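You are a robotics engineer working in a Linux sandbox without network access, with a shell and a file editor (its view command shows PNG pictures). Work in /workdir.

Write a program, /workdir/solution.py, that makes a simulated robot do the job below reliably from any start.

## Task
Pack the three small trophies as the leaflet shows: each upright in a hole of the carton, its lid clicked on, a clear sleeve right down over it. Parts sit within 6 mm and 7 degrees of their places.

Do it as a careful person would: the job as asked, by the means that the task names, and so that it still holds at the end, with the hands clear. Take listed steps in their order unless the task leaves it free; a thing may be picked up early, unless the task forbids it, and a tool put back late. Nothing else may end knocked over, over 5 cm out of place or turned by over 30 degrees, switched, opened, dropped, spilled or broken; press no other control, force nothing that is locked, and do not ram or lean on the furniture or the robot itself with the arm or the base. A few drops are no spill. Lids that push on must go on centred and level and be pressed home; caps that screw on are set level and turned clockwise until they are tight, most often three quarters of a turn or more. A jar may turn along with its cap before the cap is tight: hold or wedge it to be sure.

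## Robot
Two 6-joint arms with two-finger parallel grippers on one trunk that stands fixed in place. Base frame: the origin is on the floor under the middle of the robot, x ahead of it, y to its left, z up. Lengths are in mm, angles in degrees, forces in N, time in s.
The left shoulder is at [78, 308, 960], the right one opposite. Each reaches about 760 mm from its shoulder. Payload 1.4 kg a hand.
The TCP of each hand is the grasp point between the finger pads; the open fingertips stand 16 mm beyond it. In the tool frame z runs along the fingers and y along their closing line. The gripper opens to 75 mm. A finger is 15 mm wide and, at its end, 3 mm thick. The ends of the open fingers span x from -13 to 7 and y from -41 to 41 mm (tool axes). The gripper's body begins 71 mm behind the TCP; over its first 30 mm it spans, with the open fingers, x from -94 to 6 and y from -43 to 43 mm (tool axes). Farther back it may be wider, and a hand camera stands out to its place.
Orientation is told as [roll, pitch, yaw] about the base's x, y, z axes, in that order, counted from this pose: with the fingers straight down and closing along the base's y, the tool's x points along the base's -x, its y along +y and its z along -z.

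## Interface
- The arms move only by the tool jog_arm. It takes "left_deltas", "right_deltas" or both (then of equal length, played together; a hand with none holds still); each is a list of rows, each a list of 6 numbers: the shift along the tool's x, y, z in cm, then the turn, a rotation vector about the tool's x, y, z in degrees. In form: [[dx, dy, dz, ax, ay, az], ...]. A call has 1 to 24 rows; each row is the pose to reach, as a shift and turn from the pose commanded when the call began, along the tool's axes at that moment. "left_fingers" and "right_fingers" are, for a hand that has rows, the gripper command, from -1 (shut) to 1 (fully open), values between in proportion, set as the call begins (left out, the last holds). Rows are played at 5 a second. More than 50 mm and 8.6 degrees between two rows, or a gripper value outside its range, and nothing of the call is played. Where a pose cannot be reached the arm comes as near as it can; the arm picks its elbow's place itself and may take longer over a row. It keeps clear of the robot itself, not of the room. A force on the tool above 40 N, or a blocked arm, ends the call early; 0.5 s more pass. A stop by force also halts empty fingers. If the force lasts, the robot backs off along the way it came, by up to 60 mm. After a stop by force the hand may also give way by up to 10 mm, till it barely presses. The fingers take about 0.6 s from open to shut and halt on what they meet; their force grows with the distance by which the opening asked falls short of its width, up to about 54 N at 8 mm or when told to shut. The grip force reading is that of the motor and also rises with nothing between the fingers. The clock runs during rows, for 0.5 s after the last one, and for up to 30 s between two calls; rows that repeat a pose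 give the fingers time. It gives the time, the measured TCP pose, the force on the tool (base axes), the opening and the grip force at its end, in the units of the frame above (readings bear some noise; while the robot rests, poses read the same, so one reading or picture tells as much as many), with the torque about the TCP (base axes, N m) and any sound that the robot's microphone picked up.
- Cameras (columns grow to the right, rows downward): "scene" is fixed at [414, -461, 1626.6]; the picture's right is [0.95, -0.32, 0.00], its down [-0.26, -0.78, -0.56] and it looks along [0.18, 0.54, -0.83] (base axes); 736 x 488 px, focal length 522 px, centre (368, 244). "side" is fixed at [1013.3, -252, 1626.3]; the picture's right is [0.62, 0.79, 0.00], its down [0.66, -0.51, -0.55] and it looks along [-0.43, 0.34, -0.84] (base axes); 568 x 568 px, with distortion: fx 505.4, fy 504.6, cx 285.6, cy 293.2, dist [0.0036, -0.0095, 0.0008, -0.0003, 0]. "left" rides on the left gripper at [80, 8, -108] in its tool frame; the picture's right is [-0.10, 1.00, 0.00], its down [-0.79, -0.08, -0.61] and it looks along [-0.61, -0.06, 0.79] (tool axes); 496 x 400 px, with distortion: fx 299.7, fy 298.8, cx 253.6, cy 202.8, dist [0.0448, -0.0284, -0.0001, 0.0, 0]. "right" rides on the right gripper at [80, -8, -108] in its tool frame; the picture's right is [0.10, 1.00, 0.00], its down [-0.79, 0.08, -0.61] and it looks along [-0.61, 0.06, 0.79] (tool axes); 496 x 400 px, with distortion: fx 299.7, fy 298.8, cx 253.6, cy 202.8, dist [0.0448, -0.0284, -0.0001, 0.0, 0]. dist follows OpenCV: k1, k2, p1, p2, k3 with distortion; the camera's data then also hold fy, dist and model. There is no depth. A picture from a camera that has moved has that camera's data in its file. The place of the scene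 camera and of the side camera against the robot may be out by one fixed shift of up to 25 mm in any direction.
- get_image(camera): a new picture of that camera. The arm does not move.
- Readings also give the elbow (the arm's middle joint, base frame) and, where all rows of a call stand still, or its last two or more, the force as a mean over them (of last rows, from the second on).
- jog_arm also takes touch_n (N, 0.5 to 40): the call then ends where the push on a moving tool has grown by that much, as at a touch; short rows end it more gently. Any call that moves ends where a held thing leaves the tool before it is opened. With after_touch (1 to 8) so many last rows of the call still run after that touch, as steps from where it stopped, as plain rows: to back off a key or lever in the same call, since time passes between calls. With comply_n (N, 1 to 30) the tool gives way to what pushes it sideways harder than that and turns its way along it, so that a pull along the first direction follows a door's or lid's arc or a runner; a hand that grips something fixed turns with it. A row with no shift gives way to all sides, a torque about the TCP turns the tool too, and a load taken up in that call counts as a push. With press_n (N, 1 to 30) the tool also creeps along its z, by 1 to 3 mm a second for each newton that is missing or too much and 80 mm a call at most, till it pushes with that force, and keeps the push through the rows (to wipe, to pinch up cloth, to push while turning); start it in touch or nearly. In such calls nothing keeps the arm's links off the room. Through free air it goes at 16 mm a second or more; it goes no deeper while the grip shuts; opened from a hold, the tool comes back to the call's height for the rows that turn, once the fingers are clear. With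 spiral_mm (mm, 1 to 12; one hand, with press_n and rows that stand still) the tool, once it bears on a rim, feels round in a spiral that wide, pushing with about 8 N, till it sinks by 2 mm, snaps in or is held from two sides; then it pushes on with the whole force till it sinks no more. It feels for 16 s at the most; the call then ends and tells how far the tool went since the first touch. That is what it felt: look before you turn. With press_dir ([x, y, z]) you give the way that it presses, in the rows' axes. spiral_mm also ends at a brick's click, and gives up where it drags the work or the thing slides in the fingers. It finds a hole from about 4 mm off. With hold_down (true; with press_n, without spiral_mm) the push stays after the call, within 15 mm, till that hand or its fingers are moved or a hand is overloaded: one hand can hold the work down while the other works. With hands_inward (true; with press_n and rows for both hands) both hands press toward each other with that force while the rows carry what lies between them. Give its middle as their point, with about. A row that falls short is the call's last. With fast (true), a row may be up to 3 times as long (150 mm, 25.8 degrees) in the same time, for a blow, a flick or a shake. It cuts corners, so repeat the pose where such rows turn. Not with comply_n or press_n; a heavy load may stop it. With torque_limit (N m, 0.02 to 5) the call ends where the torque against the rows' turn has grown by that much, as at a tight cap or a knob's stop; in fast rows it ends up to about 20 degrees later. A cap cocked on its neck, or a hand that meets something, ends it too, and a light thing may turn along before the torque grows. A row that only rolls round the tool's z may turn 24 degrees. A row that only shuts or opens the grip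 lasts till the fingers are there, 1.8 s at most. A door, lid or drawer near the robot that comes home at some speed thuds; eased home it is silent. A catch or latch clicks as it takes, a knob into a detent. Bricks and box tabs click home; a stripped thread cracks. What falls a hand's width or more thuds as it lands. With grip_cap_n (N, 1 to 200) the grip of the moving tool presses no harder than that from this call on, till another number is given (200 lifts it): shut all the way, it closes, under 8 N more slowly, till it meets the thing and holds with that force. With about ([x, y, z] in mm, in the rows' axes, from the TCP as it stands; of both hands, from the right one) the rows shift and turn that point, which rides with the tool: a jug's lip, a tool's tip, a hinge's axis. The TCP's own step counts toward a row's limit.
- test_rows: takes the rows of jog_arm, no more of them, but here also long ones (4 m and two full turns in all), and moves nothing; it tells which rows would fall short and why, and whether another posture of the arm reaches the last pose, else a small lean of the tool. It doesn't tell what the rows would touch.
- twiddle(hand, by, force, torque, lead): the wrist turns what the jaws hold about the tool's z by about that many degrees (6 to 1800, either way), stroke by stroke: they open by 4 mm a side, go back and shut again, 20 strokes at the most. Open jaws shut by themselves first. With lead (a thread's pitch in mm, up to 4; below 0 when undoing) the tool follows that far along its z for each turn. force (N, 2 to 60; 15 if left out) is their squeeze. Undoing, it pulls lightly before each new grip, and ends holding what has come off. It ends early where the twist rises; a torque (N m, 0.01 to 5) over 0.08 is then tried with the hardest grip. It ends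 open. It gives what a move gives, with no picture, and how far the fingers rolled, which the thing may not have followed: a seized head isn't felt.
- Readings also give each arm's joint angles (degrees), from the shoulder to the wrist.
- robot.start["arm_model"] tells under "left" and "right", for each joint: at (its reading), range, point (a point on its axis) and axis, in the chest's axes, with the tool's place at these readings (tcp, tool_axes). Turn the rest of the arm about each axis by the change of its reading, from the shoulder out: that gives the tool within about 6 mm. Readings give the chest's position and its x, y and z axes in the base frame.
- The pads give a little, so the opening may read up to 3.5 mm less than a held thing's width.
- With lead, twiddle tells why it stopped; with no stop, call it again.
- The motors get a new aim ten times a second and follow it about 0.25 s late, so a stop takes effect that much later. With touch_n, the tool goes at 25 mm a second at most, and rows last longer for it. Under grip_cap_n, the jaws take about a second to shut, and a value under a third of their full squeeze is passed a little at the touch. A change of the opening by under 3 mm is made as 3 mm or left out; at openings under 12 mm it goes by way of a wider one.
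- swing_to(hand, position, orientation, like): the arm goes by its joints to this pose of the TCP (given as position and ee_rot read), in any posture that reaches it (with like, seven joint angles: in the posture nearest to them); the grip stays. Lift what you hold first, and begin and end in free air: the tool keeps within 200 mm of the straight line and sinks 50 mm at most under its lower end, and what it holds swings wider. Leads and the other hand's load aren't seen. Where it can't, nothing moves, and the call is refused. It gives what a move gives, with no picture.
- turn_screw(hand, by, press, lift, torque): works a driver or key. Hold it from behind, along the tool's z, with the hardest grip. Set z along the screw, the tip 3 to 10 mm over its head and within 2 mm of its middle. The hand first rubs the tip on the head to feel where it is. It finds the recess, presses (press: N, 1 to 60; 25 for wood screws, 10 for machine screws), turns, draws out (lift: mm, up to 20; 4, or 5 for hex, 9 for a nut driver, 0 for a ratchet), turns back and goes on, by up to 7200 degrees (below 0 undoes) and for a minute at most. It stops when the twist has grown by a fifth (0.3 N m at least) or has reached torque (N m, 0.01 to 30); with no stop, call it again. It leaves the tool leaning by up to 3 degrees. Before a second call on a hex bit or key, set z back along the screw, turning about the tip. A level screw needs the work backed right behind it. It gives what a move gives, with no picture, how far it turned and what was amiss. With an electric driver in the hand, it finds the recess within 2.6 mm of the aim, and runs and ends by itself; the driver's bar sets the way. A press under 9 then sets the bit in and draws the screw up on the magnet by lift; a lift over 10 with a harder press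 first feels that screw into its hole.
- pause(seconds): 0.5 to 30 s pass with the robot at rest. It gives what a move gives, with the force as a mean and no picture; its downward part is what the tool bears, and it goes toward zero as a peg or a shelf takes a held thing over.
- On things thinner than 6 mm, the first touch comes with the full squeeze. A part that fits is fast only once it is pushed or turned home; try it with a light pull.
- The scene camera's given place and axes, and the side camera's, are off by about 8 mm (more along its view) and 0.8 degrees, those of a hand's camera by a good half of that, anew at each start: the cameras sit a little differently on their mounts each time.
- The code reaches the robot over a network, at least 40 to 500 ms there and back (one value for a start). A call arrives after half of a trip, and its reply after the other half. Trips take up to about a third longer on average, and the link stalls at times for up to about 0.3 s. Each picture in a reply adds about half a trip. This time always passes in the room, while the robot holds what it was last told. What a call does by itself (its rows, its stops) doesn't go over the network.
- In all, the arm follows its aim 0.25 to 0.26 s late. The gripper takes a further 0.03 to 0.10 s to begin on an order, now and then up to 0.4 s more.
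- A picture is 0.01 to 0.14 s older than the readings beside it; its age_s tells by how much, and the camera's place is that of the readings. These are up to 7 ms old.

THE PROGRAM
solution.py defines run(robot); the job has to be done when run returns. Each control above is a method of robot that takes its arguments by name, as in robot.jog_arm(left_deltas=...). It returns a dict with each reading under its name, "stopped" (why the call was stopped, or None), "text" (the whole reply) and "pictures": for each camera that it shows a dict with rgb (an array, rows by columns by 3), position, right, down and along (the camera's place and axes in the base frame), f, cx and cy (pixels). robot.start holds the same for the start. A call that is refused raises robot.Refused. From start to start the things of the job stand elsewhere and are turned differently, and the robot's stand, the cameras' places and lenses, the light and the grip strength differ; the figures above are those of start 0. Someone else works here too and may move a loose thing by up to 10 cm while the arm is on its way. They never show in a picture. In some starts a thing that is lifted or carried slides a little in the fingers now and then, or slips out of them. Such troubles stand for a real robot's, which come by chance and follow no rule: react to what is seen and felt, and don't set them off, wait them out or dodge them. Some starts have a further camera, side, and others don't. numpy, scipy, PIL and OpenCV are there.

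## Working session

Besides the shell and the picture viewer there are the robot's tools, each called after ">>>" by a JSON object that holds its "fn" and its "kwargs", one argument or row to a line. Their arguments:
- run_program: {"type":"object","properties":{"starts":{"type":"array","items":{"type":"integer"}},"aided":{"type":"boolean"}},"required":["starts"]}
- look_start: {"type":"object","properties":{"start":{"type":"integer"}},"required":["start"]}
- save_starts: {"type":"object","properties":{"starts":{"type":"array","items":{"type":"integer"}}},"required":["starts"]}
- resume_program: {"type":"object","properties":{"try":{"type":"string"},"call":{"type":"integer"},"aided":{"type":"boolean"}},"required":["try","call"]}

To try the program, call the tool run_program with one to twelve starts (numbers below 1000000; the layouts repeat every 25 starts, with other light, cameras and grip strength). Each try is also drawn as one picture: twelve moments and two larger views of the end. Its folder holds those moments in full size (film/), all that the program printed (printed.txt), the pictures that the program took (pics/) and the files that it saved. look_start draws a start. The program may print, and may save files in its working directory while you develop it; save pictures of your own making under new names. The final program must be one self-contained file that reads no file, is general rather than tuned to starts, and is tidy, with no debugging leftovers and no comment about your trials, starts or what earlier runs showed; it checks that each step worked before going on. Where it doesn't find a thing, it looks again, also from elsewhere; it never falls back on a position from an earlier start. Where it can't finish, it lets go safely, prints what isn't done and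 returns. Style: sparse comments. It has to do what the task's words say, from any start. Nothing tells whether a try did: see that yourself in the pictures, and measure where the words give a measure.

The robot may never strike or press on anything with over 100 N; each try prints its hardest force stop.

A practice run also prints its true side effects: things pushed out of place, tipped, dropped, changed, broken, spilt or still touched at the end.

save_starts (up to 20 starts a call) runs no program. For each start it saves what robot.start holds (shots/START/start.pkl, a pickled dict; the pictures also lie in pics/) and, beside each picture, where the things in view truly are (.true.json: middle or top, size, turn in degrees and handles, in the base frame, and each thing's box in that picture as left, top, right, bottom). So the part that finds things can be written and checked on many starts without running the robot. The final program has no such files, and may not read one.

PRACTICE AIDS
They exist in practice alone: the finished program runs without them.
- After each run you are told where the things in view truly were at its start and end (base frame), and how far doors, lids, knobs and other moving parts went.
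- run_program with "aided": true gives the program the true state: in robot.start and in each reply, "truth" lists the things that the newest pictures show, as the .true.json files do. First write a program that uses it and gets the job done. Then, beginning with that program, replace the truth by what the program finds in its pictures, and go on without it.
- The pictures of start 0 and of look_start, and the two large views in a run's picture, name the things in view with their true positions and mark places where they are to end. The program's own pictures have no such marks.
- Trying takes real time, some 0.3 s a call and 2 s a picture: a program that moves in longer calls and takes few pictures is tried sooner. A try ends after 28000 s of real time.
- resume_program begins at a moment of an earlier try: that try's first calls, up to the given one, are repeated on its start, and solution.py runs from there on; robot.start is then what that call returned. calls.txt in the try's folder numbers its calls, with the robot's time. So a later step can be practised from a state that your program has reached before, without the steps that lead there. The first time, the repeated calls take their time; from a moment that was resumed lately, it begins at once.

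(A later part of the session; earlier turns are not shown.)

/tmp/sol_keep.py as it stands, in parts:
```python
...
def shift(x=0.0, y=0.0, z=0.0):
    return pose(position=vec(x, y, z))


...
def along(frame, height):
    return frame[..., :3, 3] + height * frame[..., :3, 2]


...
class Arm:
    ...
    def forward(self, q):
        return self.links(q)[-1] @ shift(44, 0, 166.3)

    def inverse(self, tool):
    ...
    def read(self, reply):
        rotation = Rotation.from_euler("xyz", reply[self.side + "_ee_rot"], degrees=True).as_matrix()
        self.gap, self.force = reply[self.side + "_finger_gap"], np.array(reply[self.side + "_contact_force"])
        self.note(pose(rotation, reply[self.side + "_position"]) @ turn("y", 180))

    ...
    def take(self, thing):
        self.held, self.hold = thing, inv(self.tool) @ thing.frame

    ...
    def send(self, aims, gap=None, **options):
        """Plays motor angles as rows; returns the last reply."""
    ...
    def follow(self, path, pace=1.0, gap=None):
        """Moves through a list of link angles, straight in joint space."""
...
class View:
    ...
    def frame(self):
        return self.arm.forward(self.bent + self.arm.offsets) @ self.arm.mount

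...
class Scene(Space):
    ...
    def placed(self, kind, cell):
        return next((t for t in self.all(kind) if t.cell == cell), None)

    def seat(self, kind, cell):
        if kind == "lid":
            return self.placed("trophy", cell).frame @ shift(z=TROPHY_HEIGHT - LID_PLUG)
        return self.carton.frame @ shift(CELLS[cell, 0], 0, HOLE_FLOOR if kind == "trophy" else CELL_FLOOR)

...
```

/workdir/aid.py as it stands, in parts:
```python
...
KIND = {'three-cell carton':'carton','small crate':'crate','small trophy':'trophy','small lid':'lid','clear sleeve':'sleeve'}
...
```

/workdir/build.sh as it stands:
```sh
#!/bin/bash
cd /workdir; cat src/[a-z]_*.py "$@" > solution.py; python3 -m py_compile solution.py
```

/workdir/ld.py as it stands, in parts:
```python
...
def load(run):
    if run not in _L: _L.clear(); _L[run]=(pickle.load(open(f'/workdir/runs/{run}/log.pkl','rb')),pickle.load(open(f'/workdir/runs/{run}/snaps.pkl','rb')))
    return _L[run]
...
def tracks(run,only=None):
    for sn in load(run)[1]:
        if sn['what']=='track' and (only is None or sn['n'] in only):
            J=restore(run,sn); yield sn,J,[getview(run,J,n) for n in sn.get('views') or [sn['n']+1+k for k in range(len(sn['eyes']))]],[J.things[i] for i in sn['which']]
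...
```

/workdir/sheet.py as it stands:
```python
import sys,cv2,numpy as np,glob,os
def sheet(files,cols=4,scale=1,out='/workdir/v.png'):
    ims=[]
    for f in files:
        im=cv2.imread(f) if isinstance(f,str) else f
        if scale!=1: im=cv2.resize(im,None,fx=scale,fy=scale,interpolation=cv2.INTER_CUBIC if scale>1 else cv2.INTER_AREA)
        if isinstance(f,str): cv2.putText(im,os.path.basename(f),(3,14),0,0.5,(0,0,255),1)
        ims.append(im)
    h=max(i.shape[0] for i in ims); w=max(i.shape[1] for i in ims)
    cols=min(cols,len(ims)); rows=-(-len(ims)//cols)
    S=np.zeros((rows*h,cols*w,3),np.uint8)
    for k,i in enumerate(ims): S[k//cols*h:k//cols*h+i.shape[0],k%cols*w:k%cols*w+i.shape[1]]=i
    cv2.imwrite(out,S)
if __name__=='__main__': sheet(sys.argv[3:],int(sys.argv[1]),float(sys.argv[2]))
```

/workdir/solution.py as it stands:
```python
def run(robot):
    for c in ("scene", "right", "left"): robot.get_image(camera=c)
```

View /tmp/o.png

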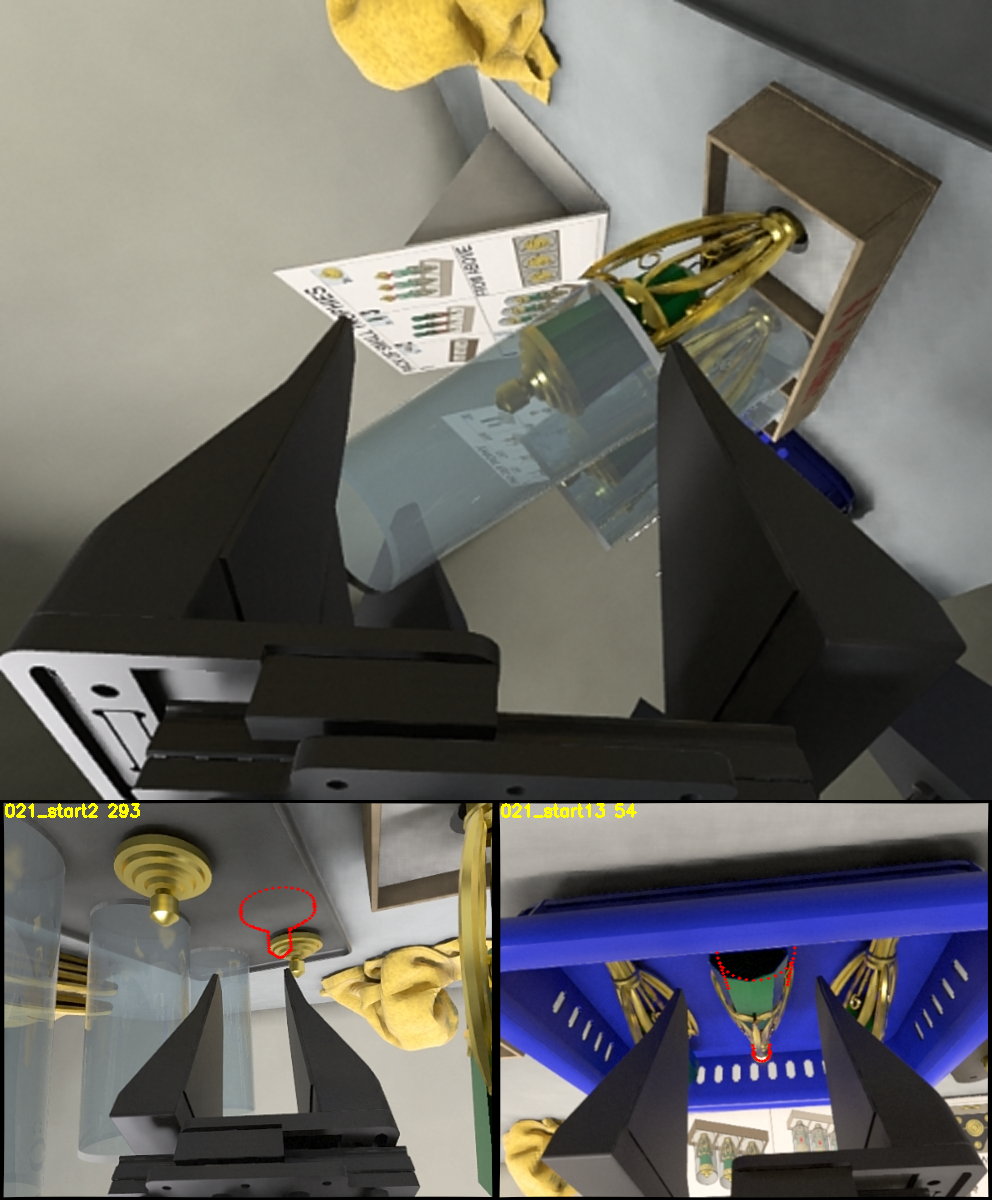

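```bash
cd /workdir && cat > /tmp/t.py <<'EOF'
exec(open('ld.py').read())
run='021_start2'; log,S=load(run)
for sn,J,V,T in tracks(run,[520]):
    a=J.arms[0]; T[0].frame=sn['after'][0]; a.take(T[0]); print('seat',J.seat('sleeve',2)[:3,3],'ribs',along(J.placed('trophy',2).frame,112),'lid',J.placed('lid',2).frame[:3,3])
    for n in range(518,526):
        if 'clock' in log[n]: a.read(log[n]); print(n,T[0].frame[:3,3],T[0].frame[:3,2])
    for t in log[519]['truth']:
        if t['name'] in KIND and abs(t['centre'][0]-497)<20: print(t)
EOF
python3 /tmp/t.py
```

```text
seat [497.17 253.25 774.19] ribs [496.21 252.03 864.19] lid [496.78 252.55 897.2 ]
518 [497.86 256.43 872.04] [-0.02 -0.02  1.  ]
521 [497.85 250.57 868.86] [-0.01 -0.01  1.  ]
522 [500.59 253.4  873.6 ] [-0.01 -0.    1.  ]
523 [500.88 253.09 876.45] [-0.01 -0.    1.  ]
524 [496.38 254.05 875.26] [ 0. -0.  1.]
525 [544.15 264.51 856.72] [-0.19 -0.02  0.98]
{'name': 'small trophy', 'centre': [495.0, 256.0, 827.0], 'size': [55.0, 58.0, 149.0], 'yaw': 145.0, 'tilt': 0, 'foot_top_z': [753.0, 902.0]}
{'name': 'clear sleeve', 'centre': [494.0, 253.0, 958.0], 'size': [73.0, 73.0, 160.0], 'yaw': -15.0, 'tilt': 1, 'foot_top_z': [877.0, 1038.0]}
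{'name': 'small lid', 'centre': [498.0, 254.0, 915.0], 'size': [48.0, 48.0, 38.0], 'yaw': -43.0, 'tilt': 0, 'foot_top_z': [896.0, 934.0]}
```

```bash
cd /workdir && cat > exp.py <<'EOF'
import pickle, types
np.set_printoptions(suppress=True, precision=2, linewidth=200)
def run(robot):
    a = Arm(robot, 'left'); a.follow([np.array([15, 30, 80, 15, 90, 0.])]); out=[]
    def go(rows, tag):
        r=a.send(rows); out.append((tag, a.aim.copy(), a.motor.copy(), r['left_joint angles'], a.forward(a.motor)[:3,3]))
    for i in range(4): go([a.aim], 'still')
    go([a.aim]*10, 'still10')
    for j in (0, 3):
        for s in (1,-1):
            for i in range(10): go([a.aim + s*0.08*np.eye(6)[j]], f'j{j}')
    for i in range(12): go([a.inverse(shift(z=-2) @ a.forward(a.aim))], 'down2')
    for i in range(6): go(list(a.inverse(shift(z=-np.linspace(0,2,7)[1:]) @ a.forward(a.aim))), 'slow2')
    pickle.dump(out, open('out.pkl','wb'))
EOF
./build.sh exp.py
```

```text
(no output)
```

>>> {"fn": "run_program", "kwargs": {
  "starts": [2],
  "aided": true
}}

```text
start 2: the program ran to its end; ended at 74 s after 64 calls; force stops 0; side effects: none; picture: runs/025_start2/film.png
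truly, at the start (base frame, mm): three-cell carton middle [447.0, 318.0, 768.0], turned -50.0 degrees; small trophy middle [187.0, 608.0, 778.0], turned -148.0 degrees; clear sleeve middle [594.0, 62.0, 833.0], turned -46.0 degrees; small trophy middle [241.0, 548.0, 778.0], turned 49.0 degrees; clear sleeve middle [668.0, 132.0, 833.0], turned -46.0 degrees; small trophy middle [292.0, 484.0, 778.0], turned -131.0 degrees; clear sleeve middle [742.0, 203.0, 833.0], turned -46.0 degrees; small lid middle [539.0, 136.0, 772.0], turned -46.0 degrees; small lid middle [604.0, 199.0, 772.0], turned -46.0 degrees; small lid middle [669.0, 261.0, 772.0], turned -46.0 degrees; small crate middle [240.0, 547.0, 779.0], turned -50.0 degrees; sleeve tray middle [640.0, 161.0, 755.0], turned -46.0 degrees
truly, at the end (base frame, mm): three-cell carton middle [447.0, 318.0, 768.0], turned -50.0 degrees; small trophy middle [187.0, 608.0, 778.0], turned -148.0 degrees; clear sleeve middle [594.0, 62.0, 833.0], turned -46.0 degrees; small trophy middle [241.0, 548.0, 778.0], turned 49.0 degrees; clear sleeve middle [668.0, 132.0, 833.0], turned -46.0 degrees; small trophy middle [292.0, 484.0, 778.0], turned -131.0 degrees; clear sleeve middle [742.0, 203.0, 833.0], turned -46.0 degrees; small lid middle [539.0, 136.0, 772.0], turned -46.0 degrees; small lid middle [604.0, 199.0, 772.0], turned -46.0 degrees; small lid middle [669.0, 261.0, 772.0], turned -46.0 degrees; sleeve tray middle [640.0, 161.0, 755.0], turned -46.0 degrees; folded yellow t-shirt middle [784.0, -25.0, 801.0], turned -47.0 degrees; folded yellow t-shirt middle [786.0, -15.0, 780.0], turned -46.0 degrees; folded yellow t-shirt middle [785.0, -27.0, 759.0], turned -49.0 degrees; yellow t-shirt middle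 [751.0, 456.0, 781.0], its own corners (two of the hem, then the upper outer ends) [[696.0, 399.0, 750.0], [743.0, 454.0, 750.0], [854.0, 417.0, 750.0], [659.0, 475.0, 750.0]], the middle of its top edge [828.0, 497.0, 754.0], 20% lying open
```

```bash
cd /workdir && python3 -c "
import pickle,numpy as np,glob
np.set_printoptions(suppress=True,precision=2,linewidth=200)
o=pickle.load(open(glob.glob('runs/025*/out.pkl')[0],'rb')); a0=o[0][1]
for t,a,m,j,p in o: print(t,(a-a0)[:4],m-a0,(p-o[0][4]).round(1))
" | sed 's/  */ /g'
```

```text
still [0. 0. 0. 0.] [-0.13 -0.37 0.22 0.55 -0.02 0.17] [0. 0. 0.]
still [0. 0. 0. 0.] [-0.13 -0.37 0.22 0.55 -0.02 0.17] [0. 0. 0.]
still [0. 0. 0. 0.] [-0.13 -0.37 0.22 0.55 -0.02 0.17] [0. 0. 0.]
still [0. 0. 0. 0.] [-0.13 -0.37 0.22 0.55 -0.02 0.17] [0. 0. 0.]
still10 [0. 0. 0. 0.] [-0.13 -0.37 0.22 0.55 -0.02 0.17] [0. 0. 0.]
j0 [0.08 0. 0. 0. ] [-0.02 -0.31 0.03 0.57 -0.01 0.17] [ 0.3 -1.2 0.7]
j0 [0.16 0. 0. 0. ] [ 0.1 -0.31 0.11 0.4 0.1 0.18] [ 0.3 -2.1 0.7]
j0 [0.24 0. 0. 0. ] [ 0.23 -0.35 0.12 0.43 0.21 0.25] [-0.1 -3.1 0.9]
j0 [0.32 0. 0. 0. ] [ 0.19 -0.35 0.13 0.42 0.1 0.18] [-0.1 -3. 0.9]
j0 [0.4 0. 0. 0. ] [ 0.15 -0.27 -0.02 0.39 -0.22 0.1 ] [ 0.4 -3.6 1.3]
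j0 [0.48 0. 0. 0. ] [ 0.24 -0.28 -0.16 0.34 -0.14 0.15] [ 0.8 -4.5 2.6]
j0 [0.56 0. 0. 0. ] [ 0.29 -0.22 -0.19 0.41 -0.19 0.12] [ 0.6 -5. 2. ]
j0 [0.64 0. 0. 0. ] [ 0.45 -0.16 -0.27 0.43 -0.14 0.15] [ 0.4 -6.5 2. ]
j0 [0.72 0. 0. 0. ] [ 0.57 -0.23 -0.21 0.44 -0.02 0.17] [-0.1 -7.3 2.2]
j0 [0.8 0. 0. 0. ] [ 0.51 -0.09 -0.36 0.25 -0.32 -0.03] [ 1. -7.7 2.5]
j0 [0.72 0. 0. 0. ] [ 0.78 -0.18 -0.01 -0.11 -0.09 0.12] [ 0.2 -9.8 1.9]
j0 [0.64 0. 0. 0. ] [ 0.76 -0.11 -0.17 0.07 -0.12 0.11] [ 0.3 -9.6 1.8]
j0 [0.56 0. 0. 0. ] [ 0.47 0.01 -0.18 -0.02 -0.37 0.01] [ 1.3 -7.6 1.1]
j0 [0.48 0. 0. 0. ] [ 0.44 -0.01 -0.23 0.03 -0.32 0.04] [ 1.4 -7.1 1.4]
j0 [0.4 0. 0. 0. ] [ 0.25 -0.05 -0.16 0.01 -0.49 -0.01] [ 1.6 -5.7 1.4]
j0 [0.32 0. 0. 0. ] [ 0.35 -0.05 -0.16 0.01 0.03 0.26] [ 1.7 -5.4 1.4]
j0 [0.24 0. 0. 0. ] [ 0.17 -0.11 -0.02 -0.07 -0.14 0.22] [ 1.8 -4. 1.2]
j0 [0.16 0. 0. 0. ] [ 0.05 -0. 0.01 -0.11 -0.16 0.21] [ 2.2 -2.9 0. ]
j0 [0.08 0. 0. 0. ] [ 0.06 0.01 0.02 -0.13 -0.15 0.22] [ 2.2 -3. -0.1]
j0 [-0. 0. 0. 0.] [ 0.03 -0.16 0.48 -0.42 -0.17 0.2 ] [ 1.5 -2.6 -1. ]
j3 [-0. 0. 0. 0.08] [ 0.09 -0.1 0.5 -0.3 -0.12 0.23] [ 1. -2.9 -2.1]
j3 [-0. 0. 0. 0.16] [-0.02 -0. 0.42 -0.22 -0.17 0. ] [ 1.4 -1.8 -2.7]
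j3 [-0. 0. 0. 0.24] [ 0.06 -0.1 0.43 -0.13 -0.08 -0. ] [ 0.9 -2.3 -2.1]
j3 [-0. 0. 0. 0.32] [ 0.06 -0.1 0.43 -0.13 -0.08 -0. ] [ 0.9 -2.3 -2.1]
j3 [-0. 0. 0. 0.4] [ 0.06 -0.1 0.43 -0.13 -0.08 -0. ] [ 0.9 -2.3 -2.1]
j3 [-0. 0. 0. 0.48] [ 0.06 -0.1 0.43 -0.13 -0.08 -0. ] [ 0.9 -2.3 -2.1]
j3 [-0. 0. 0. 0.56] [ 0.14 -0.04 0.17 0.57 0.09 0.04] [-0.3 -2.3 -2.9]
j3 [-0. 0. 0. 0.64] [ 0.09 -0.05 -0.05 0.79 -0.05 0.01] [-0.2 -2.2 -1.9]
j3 [-0. 0. 0. 0.72] [ 0.09 -0.04 -0.01 0.75 -0.05 0.01] [-0.2 -2.2 -2.1]
j3 [-0. 0. 0. 0.8] [ 0.08 -0.05 -0. 0.75 -0.06 0. ] [-0.2 -2.1 -2.1]
j3 [-0. 0. 0. 0.72] [ 0.08 -0.05 -0. 0.75 -0.06 0. ] [-0.2 -2.1 -2.1]
j3 [-0. 0. 0. 0.64] [ 0.08 -0.01 -0.13 0.94 -0.06 0. ] [-0.3 -2.1 -2.1]
j3 [-0. 0. 0. 0.56] [ 0.08 -0.01 -0.13 0.94 -0.06 0. ] [-0.3 -2.1 -2.1]
j3 [-0. 0. 0. 0.48] [ 0.09 -0.01 -0.31 0.92 -0.05 0.01] [ 0.3 -2.4 -0.7]
j3 [-0. 0. 0. 0.4] [ 0.09 -0.01 -0.31 0.92 -0.05 0.01] [ 0.3 -2.4 -0.7]
j3 [-0. 0. 0. 0.32] [ 0.06 -0.06 0.21 0.05 -0.1 0.05] [ 1.1 -2.4 -1.4]
j3 [-0. 0. 0. 0.24] [ 0.04 0.02 0.08 0.19 -0.11 0.04] [ 1.2 -2.3 -1.7]
j3 [-0. 0. 0. 0.16] [ 0.04 0.02 0.06 0.22 -0.11 0.04] [ 1.2 -2.3 -1.6]
j3 [-0. 0. 0. 0.08] [ 0.06 0.02 -0.01 0.19 -0.1 0.05] [ 1.5 -2.5 -1. ]
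j3 [-0. 0. 0. 0.] [ 0.06 0.02 -0.01 0.19 -0.1 0.05] [ 1.5 -2.5 -1. ]
down2 [-0. 0.05 0.38 -0.43] [ 0.03 0.01 -0.02 0.1 -0.12 0.04] [ 1.8 -2.4 -0.6]
down2 [-0. 0.1 0.76 -0.86] [ 0.05 -0.01 0.11 -0.1 -0.1 0.05] [ 1.9 -2.6 -0.7]
down2 [-0. 0.15 1.14 -1.29] [ 0.02 -0.04 0.5 -0.46 -0.12 0.03] [ 1.7 -2.3 -2.2]
down2 [-0. 0.21 1.51 -1.72] [ 0.05 -0.05 1.26 -1.02 -0.11 0.04] [ 0.7 -2.2 -6.1]
down2 [-0. 0.27 1.88 -2.15] [-0.05 -0.03 1.35 -1.32 -0.19 -0.01] [ 1.5 -1.6 -6. ]
down2 [-0. 0.33 2.24 -2.57] [-0.04 0.05 1.58 -1.73 -0.18 -0. ] [ 1.9 -1.8 -7.2]
down2 [-0. 0.4 2.59 -2.99] [-0.02 0.09 2.09 -2.38 -0.16 0.01] [ 2. -2. -9.4]
down2 [-0. 0.47 2.94 -3.42] [ 0.01 0.15 2.32 -2.67 -0.13 0.03] [ 2. -2.3 -10.8]
down2 [-0. 0.55 3.29 -3.84] [-0.01 0.27 2.51 -2.98 -0.15 0.02] [ 2.3 -2.2 -12.4]
down2 [-0. 0.62 3.63 -4.26] [-0.01 0.27 2.99 -3.56 -0.15 0.02] [ 2.3 -2.2 -14.2]
down2 [ 0. 0.7 3.97 -4.67] [-0.03 0.43 3.41 -4.04 -0.17 0. ] [ 2.3 -2. -17.4]
down2 [ 0. 0.79 4.31 -5.09] [-0.01 0.45 4.04 -4.49 -0.15 0.01] [ 1.3 -1.9 -20.9]
slow2 [ 0. 0.87 4.64 -5.51] [-0.1 0.48 4.44 -5.12 -0.24 0.02] [ 1.8 -1.4 -22.2]
slow2 [ 0. 0.96 4.96 -5.92] [-0.07 0.67 4.49 -5.36 -0.22 0.04] [ 2.3 -1.8 -23.7]
slow2 [ 0. 1.05 5.28 -6.34] [-0.06 0.81 4.9 -5.71 -0.21 0.04] [ 1.8 -1.7 -27. ]
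slow2 [ 0. 1.15 5.6 -6.75] [ 0.06 0.95 5.17 -6.22 -0.01 0.11] [ 2.1 -2.5 -28.8]
slow2 [ 0. 1.25 5.91 -7.16] [ 0.1 0.99 5.88 -6.76 -0.16 0.07] [ 0.8 -3. -32.7]
slow2 [ 0. 1.35 6.22 -7.57] [-0.14 1.04 6.06 -7.2 -0.28 -0. ] [ 1.9 -1.1 -33.2]
```

```bash
cd /workdir && wc -l src/*.py && cat src/a_geom.py src/b_arm.py
```

```text
  159 src/a_geom.py
  225 src/b_arm.py
  243 src/c_calib.py
  256 src/d_see.py
  185 src/e_plan.py
  167 src/f_look.py
  260 src/g_job.py
 1495 total
"""Packs three small trophies: each upright in a hole of the carton, its lid clicked on, a sleeve over it.

Lengths are in mm and angles in degrees. Poses are 4x4 matrices, often stacked. A part's own frame
has its origin in the middle of its foot and z along its axis.
"""
import contextlib
import copy
import functools
import itertools

import cv2
import numpy as np
from numpy.linalg import inv, norm
from scipy import linalg, ndimage, sparse
from scipy.sparse.csgraph import connected_components
from scipy.spatial.transform import Rotation

CELL_PITCH, CELL_HALF, CELL_FLOOR, CARTON_TOP, HOLE_FLOOR = 81.0, 38.8, 25.2, 35.0, 4.5
TROPHY_HEIGHT, LID_PLUG, SLEEVE_HEIGHT, SLEEVE_RADIUS = 149.0, 6.0, 160.0, 36.5
HOLE_MOUTH, HOLE_RADIUS = 22.0, 10.0
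CRATE_FLOOR, TRAY_RIM = 8.0, 12.0
UP = np.array([0.0, 0.0, 1.0])
CELLS = np.outer([-1, 0, 1], [CELL_PITCH, 0, 0])

# Turned parts as stacks of cones: (lower height, its radius, upper height, its radius).
SHAPES = {
    "trophy": [(0, 8.5, 27, 8.5), (27, 9, 65, 22), (65, 22, 112, 29), (112, 18.5, 149, 21.6)],
    "lid": [(0, 17, 4, 17), (4, 24, 8, 24), (8, 20, 18, 8), (18, 7, 37, 7)],
    "sleeve": [(0, SLEEVE_RADIUS, SLEEVE_HEIGHT, SLEEVE_RADIUS)],
}
# A finger along the tool's z: its thickness, and how far it extends along the tool's -x.
FINGER_Z = np.array([-71.0, -55, -45, -30, -14, 0, 17])
FINGER_THICK = np.array([24.0, 24, 20.5, 14, 7, 4, 2.5])
FINGER_BACK = np.array([90.0, 80, 54, 36, 24, 15, 8])
OPEN = 75.0
CHANCE_MATCH = {"crate": 0.5, "carton": 0.22, "trophy": 0.16, "lid": 0.16, "sleeve": 0.15}


class Trouble(Exception):
    """A step did not work out."""


class NoWay(Trouble):
    """An arm has no free way to its goal."""


# ---------------------------------------------------------------- geometry

def pose(rotation=np.eye(3), position=(0, 0, 0)):
    rotation, position = np.asarray(rotation), np.asarray(position)
    out = np.zeros(np.broadcast_shapes(rotation.shape[:-2], position.shape[:-1]) + (4, 4))
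    out[..., :3, :3], out[..., :3, 3], out[..., 3, 3] = rotation, position, 1
    return out


def vec(*parts):
    return np.stack(np.broadcast_arrays(*parts), -1).astype(float)


def unit(v):
    return v / (norm(v, axis=-1, keepdims=True) + 1e-12)


def shift(x=0.0, y=0.0, z=0.0):
    return pose(position=vec(x, y, z))


def turn(axis, angle):
    angle = np.radians(angle)
    i, j = {"x": (1, 2), "y": (2, 0), "z": (0, 1)}[axis]
    out = np.tile(np.eye(4), np.shape(angle) + (1, 1))
    out[..., i, i] = out[..., j, j] = np.cos(angle)
    out[..., j, i], out[..., i, j] = np.sin(angle), -np.sin(angle)
    return out


def from_step(step):
    return pose(Rotation.from_rotvec(step[..., 3:], degrees=True).as_matrix(), step[..., :3])


def to_step(frame):
    return np.concatenate([frame[..., :3, 3], Rotation.from_matrix(frame[..., :3, :3]).as_rotvec(degrees=True)], -1)


def place(frame, points):
    return points @ np.swapaxes(frame[..., :3, :3], -1, -2) + frame[..., None, :3, 3]


def along(frame, height):
    return frame[..., :3, 3] + height * frame[..., :3, 2]


def lean(frame):
    return np.degrees(np.arccos(np.clip(frame[..., 2, 2], -1, 1)))


def heading(v):
    return np.degrees(np.arctan2(v[..., 1], v[..., 0]))


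def moved_onto(frame, goal):
    """The frame brought onto the goal's origin and axis by the least turn."""
    hinge = np.cross(frame[:3, 2], goal[:3, 2])
    swing = Rotation.from_rotvec(unit(hinge) * np.arctan2(norm(hinge), frame[:3, 2] @ goal[:3, 2]))
    return pose(swing.as_matrix() @ frame[:3, :3], goal[:3, 3])


def grid(*axes):
    return [a.ravel() for a in np.meshgrid(*axes, indexing="ij")]


def outside(*excess):
    """Signed distance to a solid, from the distances beyond its mutually square faces."""
    return np.sqrt(sum(np.maximum(e, 0) ** 2 for e in excess)) + np.minimum(np.maximum.reduce(excess), 0)


def hand_distance(points, gap):
    x, y, z = points[..., 0], np.abs(points[..., 1]), points[..., 2]
    thick, back = np.interp(z, FINGER_Z, FINGER_THICK), np.interp(z, FINGER_Z, FINGER_BACK)
    return np.minimum.reduce([
        outside(np.maximum(x - 7, 0.75 * (-back - x)), np.maximum(gap / 2 - y, y - gap / 2 - thick), np.abs(z + 27) - 44),
        outside(np.abs(x + 44) - 50, y - 43, np.abs(z + 75) - 11),
        outside(np.hypot(x + 44, y) - 30, np.abs(z + 140) - 56),
        outside(np.abs(x) - 94, y - 14, np.abs(z + 117) - 8),
        norm(vec(x - 87, np.maximum(y - 9, 0), z + 117), axis=-1) - 18])


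class Thing:
    def __init__(self, kind, frame):
        self.kind, self.frame = kind, frame
        self.cell, self.match, self.seen = None, 0.0, 0

    def distance(self, points):
        x, y, z = np.moveaxis(place(inv(self.frame), points), -1, 0)
        if self.kind == "carton":
            return outside(np.abs(x) - 123, np.abs(y) - 42, z - CARTON_TOP)
        if self.kind == "crate":
            edge = np.maximum(np.abs(x) - 150, np.abs(y) - 115)
            return np.minimum(outside(np.maximum(edge, -edge - np.interp(z, [0, 60], [27, 16])), z - 60), outside(edge, z - CRATE_FLOOR))
        radius = np.hypot(x, y)
        return np.minimum.reduce([outside(radius - np.interp(z, [z0, z1], [r0, r1]), np.maximum(z0 - z, z - z1))
                                  for z0, r0, z1, r1 in SHAPES[self.kind]])

    def skin(self):
        rings = [(z, np.interp(z, [z0, z1], [r0, r1])) for z0, r0, z1, r1 in SHAPES[self.kind]
                 for z in np.linspace(z0, z1, 2 + int((z1 - z0) / 40))]
        a = np.radians(np.arange(0, 360, 45))
        return np.vstack([vec(r * np.cos(a), r * np.sin(a), z) for z, r in rings])

    @property
    def evidence(self):
        """How far its last match with the pictures exceeds chance; from 1 on, it counts as seen."""
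        return (self.match - CHANCE_MATCH[self.kind]) * min(self.seen / 6, np.sqrt(self.seen))

    @property
    def middle(self):
        return along(self.frame, SHAPES[self.kind][-1][2] / 2 if self.kind in SHAPES else 30)


# ---------------------------------------------------------------- arms

class Arm:
    """One arm. `motor` holds the angles that it reads, `q` the angles that its links truly have."""

    HOME = np.array([0, 8, 94, 78, 90, 0.0])
    BASE_PITCH = -0.9
    MASSES = np.array([0, 1.47, 0.98, 0.47, 0.4, 0.7])
    SAG = np.array([0, 0.055, 0.025, 0.42, 0.4, 0])
    PLAY_UNDER_LOAD = np.array([0, 0.2, 0.05, 0.11, 0.11, 0])
    PLAY_IN_MOTION = np.array([0.13, 0.02, 0, 0.01, 0.03, 0.05])
    STIFFNESS = np.array([80, 80, 80, 10, 10, 10])
    FRICTION_LAG = np.array([0.15, 0.1, 0.2, 0.14, 0.19, 0.2])
    LAG_UNDER_LOAD = np.array([0, 0.03, 0, 0.06, 0.2, 0])

    def __init__(self, robot, side):
        self.robot, self.side = robot, side
        self.sign = 1 if side == "right" else -1
        model, joints = robot.start["arm_model"][side], [0, 1, 3, 4, 5, 6]
        self.limits = np.array(model["range"])[joints]
        self.base = self.nominal_base = shift(*model["point"][0][:2], round(robot.start["chest position"][2]))
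        self.offsets, self.mount_error, self.base_error, self.slack = np.zeros((4, 6))
        self.motor = self.held = self.hold = None
        self.read(robot.start)
        self.aim = self.motor.copy()
        self.nominal_mount = inv(self.forward(self.motor)) @ camera_frame(robot.start["pictures"][side])

    def correct(self, errors):
        self.offsets, self.mount_error, self.base_error = errors.reshape(3, 6).copy()
        self.base = self.nominal_base
        read = self.forward(self.HOME)
        self.base = self.nominal_base @ turn("y", self.BASE_PITCH)
        # The readings are about right for the place of the tool in the home posture, though not for its turn.
        drift = (self.forward(self.HOME + self.droop(self.HOME) + self.offsets) - read)[:3, 3]
        self.base = shift(*-drift) @ self.base @ from_step(self.base_error)

    def links(self, q):
        q = np.moveaxis(q, -1, 0)
        hip = self.base @ turn("z", self.sign * q[0])
        upper = hip @ shift(20) @ turn("y", q[1])
        fore = upper @ shift(z=264) @ turn("y", q[2] - 90)
        wrist = fore @ shift(245, 0, 60) @ turn("y", q[3] - 90)
        knuckle = wrist @ shift(z=-74.1) @ turn("x", self.sign * (90 - q[4]))
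        return hip, upper, fore, wrist, knuckle, knuckle @ turn("z", -self.sign * q[5]) @ turn("y", 180)

    def forward(self, q):
        return self.links(q)[-1] @ shift(44, 0, 166.3)

    def inverse(self, tool):
        tool = inv(self.base) @ tool
        centre = (tool @ shift(-44, 0, -166.3))[..., :3, 3]
        yaw = heading(centre)
        m = turn("z", -yaw) @ tool @ turn("y", 180)
        pitch = np.arctan2(m[..., 0, 2], m[..., 2, 2])
        out = np.hypot(centre[..., 0], centre[..., 1]) - 20 + 74.1 * np.sin(pitch)
        up = centre[..., 2] + 74.1 * np.cos(pitch)
        upper, fore = 264.0, np.hypot(245, 60)
        bend = np.arccos(np.clip((out ** 2 + up ** 2 - upper ** 2 - fore ** 2) / (2 * upper * fore), -1, 1))
        shoulder = np.arctan2(out, up) - np.arctan2(fore * np.sin(bend), upper + fore * np.cos(bend))
        elbow = bend + np.arctan2(60, 245)
        return np.degrees(vec(np.radians(self.sign * yaw), shoulder, elbow, pitch + np.pi - shoulder - elbow,
                              np.pi / 2 + self.sign * np.arcsin(np.clip(m[..., 1, 2], -1, 1)),
                              -self.sign * np.arctan2(m[..., 1, 0], m[..., 1, 1])))

    def room(self, q):
        """Degrees left to the nearest joint stop, stretched elbow or folded wrist."""
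        low = np.maximum(self.limits[:, 0] + self.offsets + 3, [-80, -50, 27, -90, 20, -180])
        high = np.minimum(self.limits[:, 1] + self.offsets - 3, [95, 180, 165, 180, 160, 180])
        return np.minimum(q - low, high - q).min(-1)

    def axes(self, q):
        links = self.links(q)
        ways = [(2, self.sign), (1, 1), (1, 1), (1, 1), (0, -self.sign), (2, self.sign)]
        return np.array([f[:3, k] * s for f, (k, s) in zip(links, ways)]), np.array([f[:3, 3] for f in links])

    def load(self, q):
        axes, at = self.axes(q)
        centres = [at[0], (at[1] + at[2]) / 2, (at[2] + at[3]) / 2, (at[3] + at[4]) / 2, at[4], along(self.links(q)[-1], 76)]
        weights = vec(0, 0, -9.81e-3 * self.MASSES)
        return np.array([axes[i] @ np.cross(centres[i:] - at[i], weights[i:]).sum(0) for i in range(6)])

    def droop(self, q):
        load = self.load(q)
        return self.SAG * load + self.PLAY_UNDER_LOAD * np.tanh(load / 0.05)

    def aim_for(self, q, before):
        lag = self.FRICTION_LAG + self.LAG_UNDER_LOAD * np.abs(self.load(q)) + self.PLAY_IN_MOTION
        return q - self.offsets - self.droop(q) + lag * np.tanh((q - before) / 0.3)

    def read(self, reply):
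        rotation = Rotation.from_euler("xyz", reply[self.side + "_ee_rot"], degrees=True).as_matrix()
        self.gap, self.force = reply[self.side + "_finger_gap"], np.array(reply[self.side + "_contact_force"])
        self.note(pose(rotation, reply[self.side + "_position"]) @ turn("y", 180))

    def note(self, tool):
        motor = self.inverse(self.base @ inv(self.nominal_base) @ tool)
        if self.motor is not None:
            self.slack = np.clip(self.slack + (motor - self.motor) / 0.13, -1, 1)
        self.motor = motor
        self.bent = motor + self.droop(motor) - self.PLAY_IN_MOTION * self.slack
        if self.held:
            self.held.frame = self.tool @ self.hold

    @property
    def q(self):
        return self.bent + self.offsets

    @property
    def tool(self):
        return self.forward(self.q)

    @property
    def mount(self):
        return self.nominal_mount @ from_step(self.mount_error)

    def take(self, thing):
        self.held, self.hold = thing, inv(self.tool) @ thing.frame

    def hand_balls(self, gap):
        balls = [(x, s * (gap / 2 + y), z, 1) for z, thick, back in zip(FINGER_Z, FINGER_THICK, FINGER_BACK)
                 for s in (-1, 1) for x, y in ((6, 1), (6, thick - 1), (1 - back, 1), (-back / 2, thick - 1))]
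        balls += [(x, y, -76, 12) for x in (-82, -44, -6) for y in (-31, 0, 31)]
        balls += [(-44, 0, z, 31) for z in (-105, -135, -166)] + [(-82, 0, -100, 15)]
        return np.array(balls + [(x, -self.sign * x / 10, -117, r) for x, r in ((10, 10), (35, 10), (60, 10), (87, 18))])

    def arm_balls(self, q):
        _, upper, fore, wrist, _, _ = self.links(q)
        centres = [place(upper, vec(0, 0, [130, 200, 264])), place(fore, vec([50, 100, 150, 200, 245], 0, 60)),
                   place(wrist, vec([40, 40, 75], 0, [-20, -74, -74]))]
        return np.concatenate(centres, -2), np.array([45, 45, 55, 45, 38, 38, 38, 45, 40, 38, 36])

    def balls(self, q, gap, load=np.zeros((0, 3))):
        hand = np.vstack([self.hand_balls(gap), np.pad(load, [(0, 0), (0, 1)])])
        centres, radii = self.arm_balls(q)
        return np.concatenate([place(self.forward(q), hand[:, :3]), centres], -2), np.r_[hand[:, 3], radii + 10]

    def distance(self, points, q=None, gap=None):
        q = self.q if q is None else q
        centres, radii = self.arm_balls(q)
        hand = hand_distance(place(inv(self.forward(q)), points), self.gap if gap is None else gap)
        square = (points ** 2).sum(-1)[..., None] - 2 * points @ centres.T + (centres ** 2).sum(-1)
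        return np.minimum(hand, (np.sqrt(np.maximum(square, 0)) - radii).min(-1))

    def send(self, aims, gap=None, **options):
        """Plays motor angles as rows; returns the last reply."""
        for first in range(0, len(aims), 24):
            chunk = np.array(aims[first:first + 24])
            rows = to_step(inv(self.forward(self.aim)) @ self.forward(chunk)) / [10, 10, 10, 1, 1, 1]
            options[self.side + "_deltas"] = rows.round(4).tolist()
            if gap is not None:
                options[self.side + "_fingers"] = float(np.clip(2 * gap / OPEN - 1, -1, 1))
            reply = self.robot.jog_arm(**options)
            self.read(reply)
            self.aim = chunk[-1]
            if "out of reach" in reply["text"]:
                reply["stopped"] = "out of reach"
            if reply["stopped"]:
                self.aim = self.motor.copy()
            if self.held and (self.gap < 6 or "left the tool" in str(reply["stopped"])):
                lost, self.held = self.held, None
                raise Trouble(f"a {lost.kind} slipped from the {self.side} hand")
            if reply["stopped"]:
                break
        return reply

    def follow(self, path, pace=1.0, gap=None):
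        """Moves through a list of link angles, straight in joint space."""
        aims, last = [], self.aim
        for before, q in zip([self.q, *path], path):
            aim = self.aim_for(q, before)
            probe = self.forward(np.linspace(last, aim, 9))
            steps = to_step(inv(probe[:-1]) @ probe[1:]) * 8
            size = max(norm(steps[:, :3], axis=1).max() / 40, norm(steps[:, 3:], axis=1).max() / 8, np.abs(aim - last).max() / 10)
            aims += list(np.linspace(last, aim, int(size / pace) + 2)[1:])
            last = aim
        aims.insert(-1, 0.7 * last + 0.3 * ([self.aim] + aims)[-2])
        reply = self.send(aims, gap)
        if reply["stopped"] or np.abs(self.motor - self.aim).max() > 6:
            self.aim = self.motor.copy()
            raise Trouble(f"the {self.side} arm was held up ({reply['stopped']})")

    def line(self, goal, start=None):
        start = self.tool if start is None else start
        step = to_step(inv(start) @ goal)
        count = int(max(norm(step[:3]) / 12, norm(step[3:]) / 4)) + 1
        return self.inverse(start @ from_step(np.linspace(0, 1, count + 1)[1:, None] * step))

    def glide(self, goal, pace=0.4, gap=None):
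        path = self.line(goal)
        if self.room(path).min() < -5:
            raise Trouble(f"the {self.side} arm cannot reach")
        self.follow(list(path), pace, gap)

    def settle(self, goal, point=(0, 0, 0), within=1.0, tries=5):
        """Nudges the aim until a point of the tool rests where the goal has it."""
        target, point = self.inverse(goal), np.array([point], float)
        for _ in range(tries):
            miss = (place(goal, point) - place(self.tool, point))[0]
            if norm(miss * [1, 1, 0.6]) < within and norm(to_step(inv(goal) @ self.tool)[3:]) < 1:
                return
            error, fresh = target - self.q, self.aim_for(target, self.q) - self.aim
            self.send([self.aim + np.clip(np.where(fresh * error > error ** 2, (fresh + error) / 2, error), -1.2, 1.2)])

    def press(self, point, most):
        """Pushes straight down at a point, harder and harder, till something snaps; then eases off."""
        start, level, trim = self.forward(self.motor), self.motor, np.zeros(6)
        axes, at = self.axes(self.q)
        give = np.degrees((axes * np.cross((point - at) / 1000, -UP)).sum(1) / self.STIFFNESS)

        def push(force):
            nonlocal level, trim
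            reply = self.send(list(np.linspace(self.aim, level + (give + trim) * force, 3)[1:]))
            level = self.inverse(shift(z=(self.forward(self.motor) - start)[2, 3]) @ start)
            trim = trim + 0.7 * (level - self.motor) / max(force, 8)
            return bool(reply.get("heard"))

        for force in range(2, most + 1, 2):
            snapped = push(force)
            if snapped or norm((self.forward(self.motor) - start)[:3, 3] / [4, 4, 14]) > 1:
                break
        for share in (0.6, 0.3, 0.05):
            snapped |= push(share * force)
        return snapped
```

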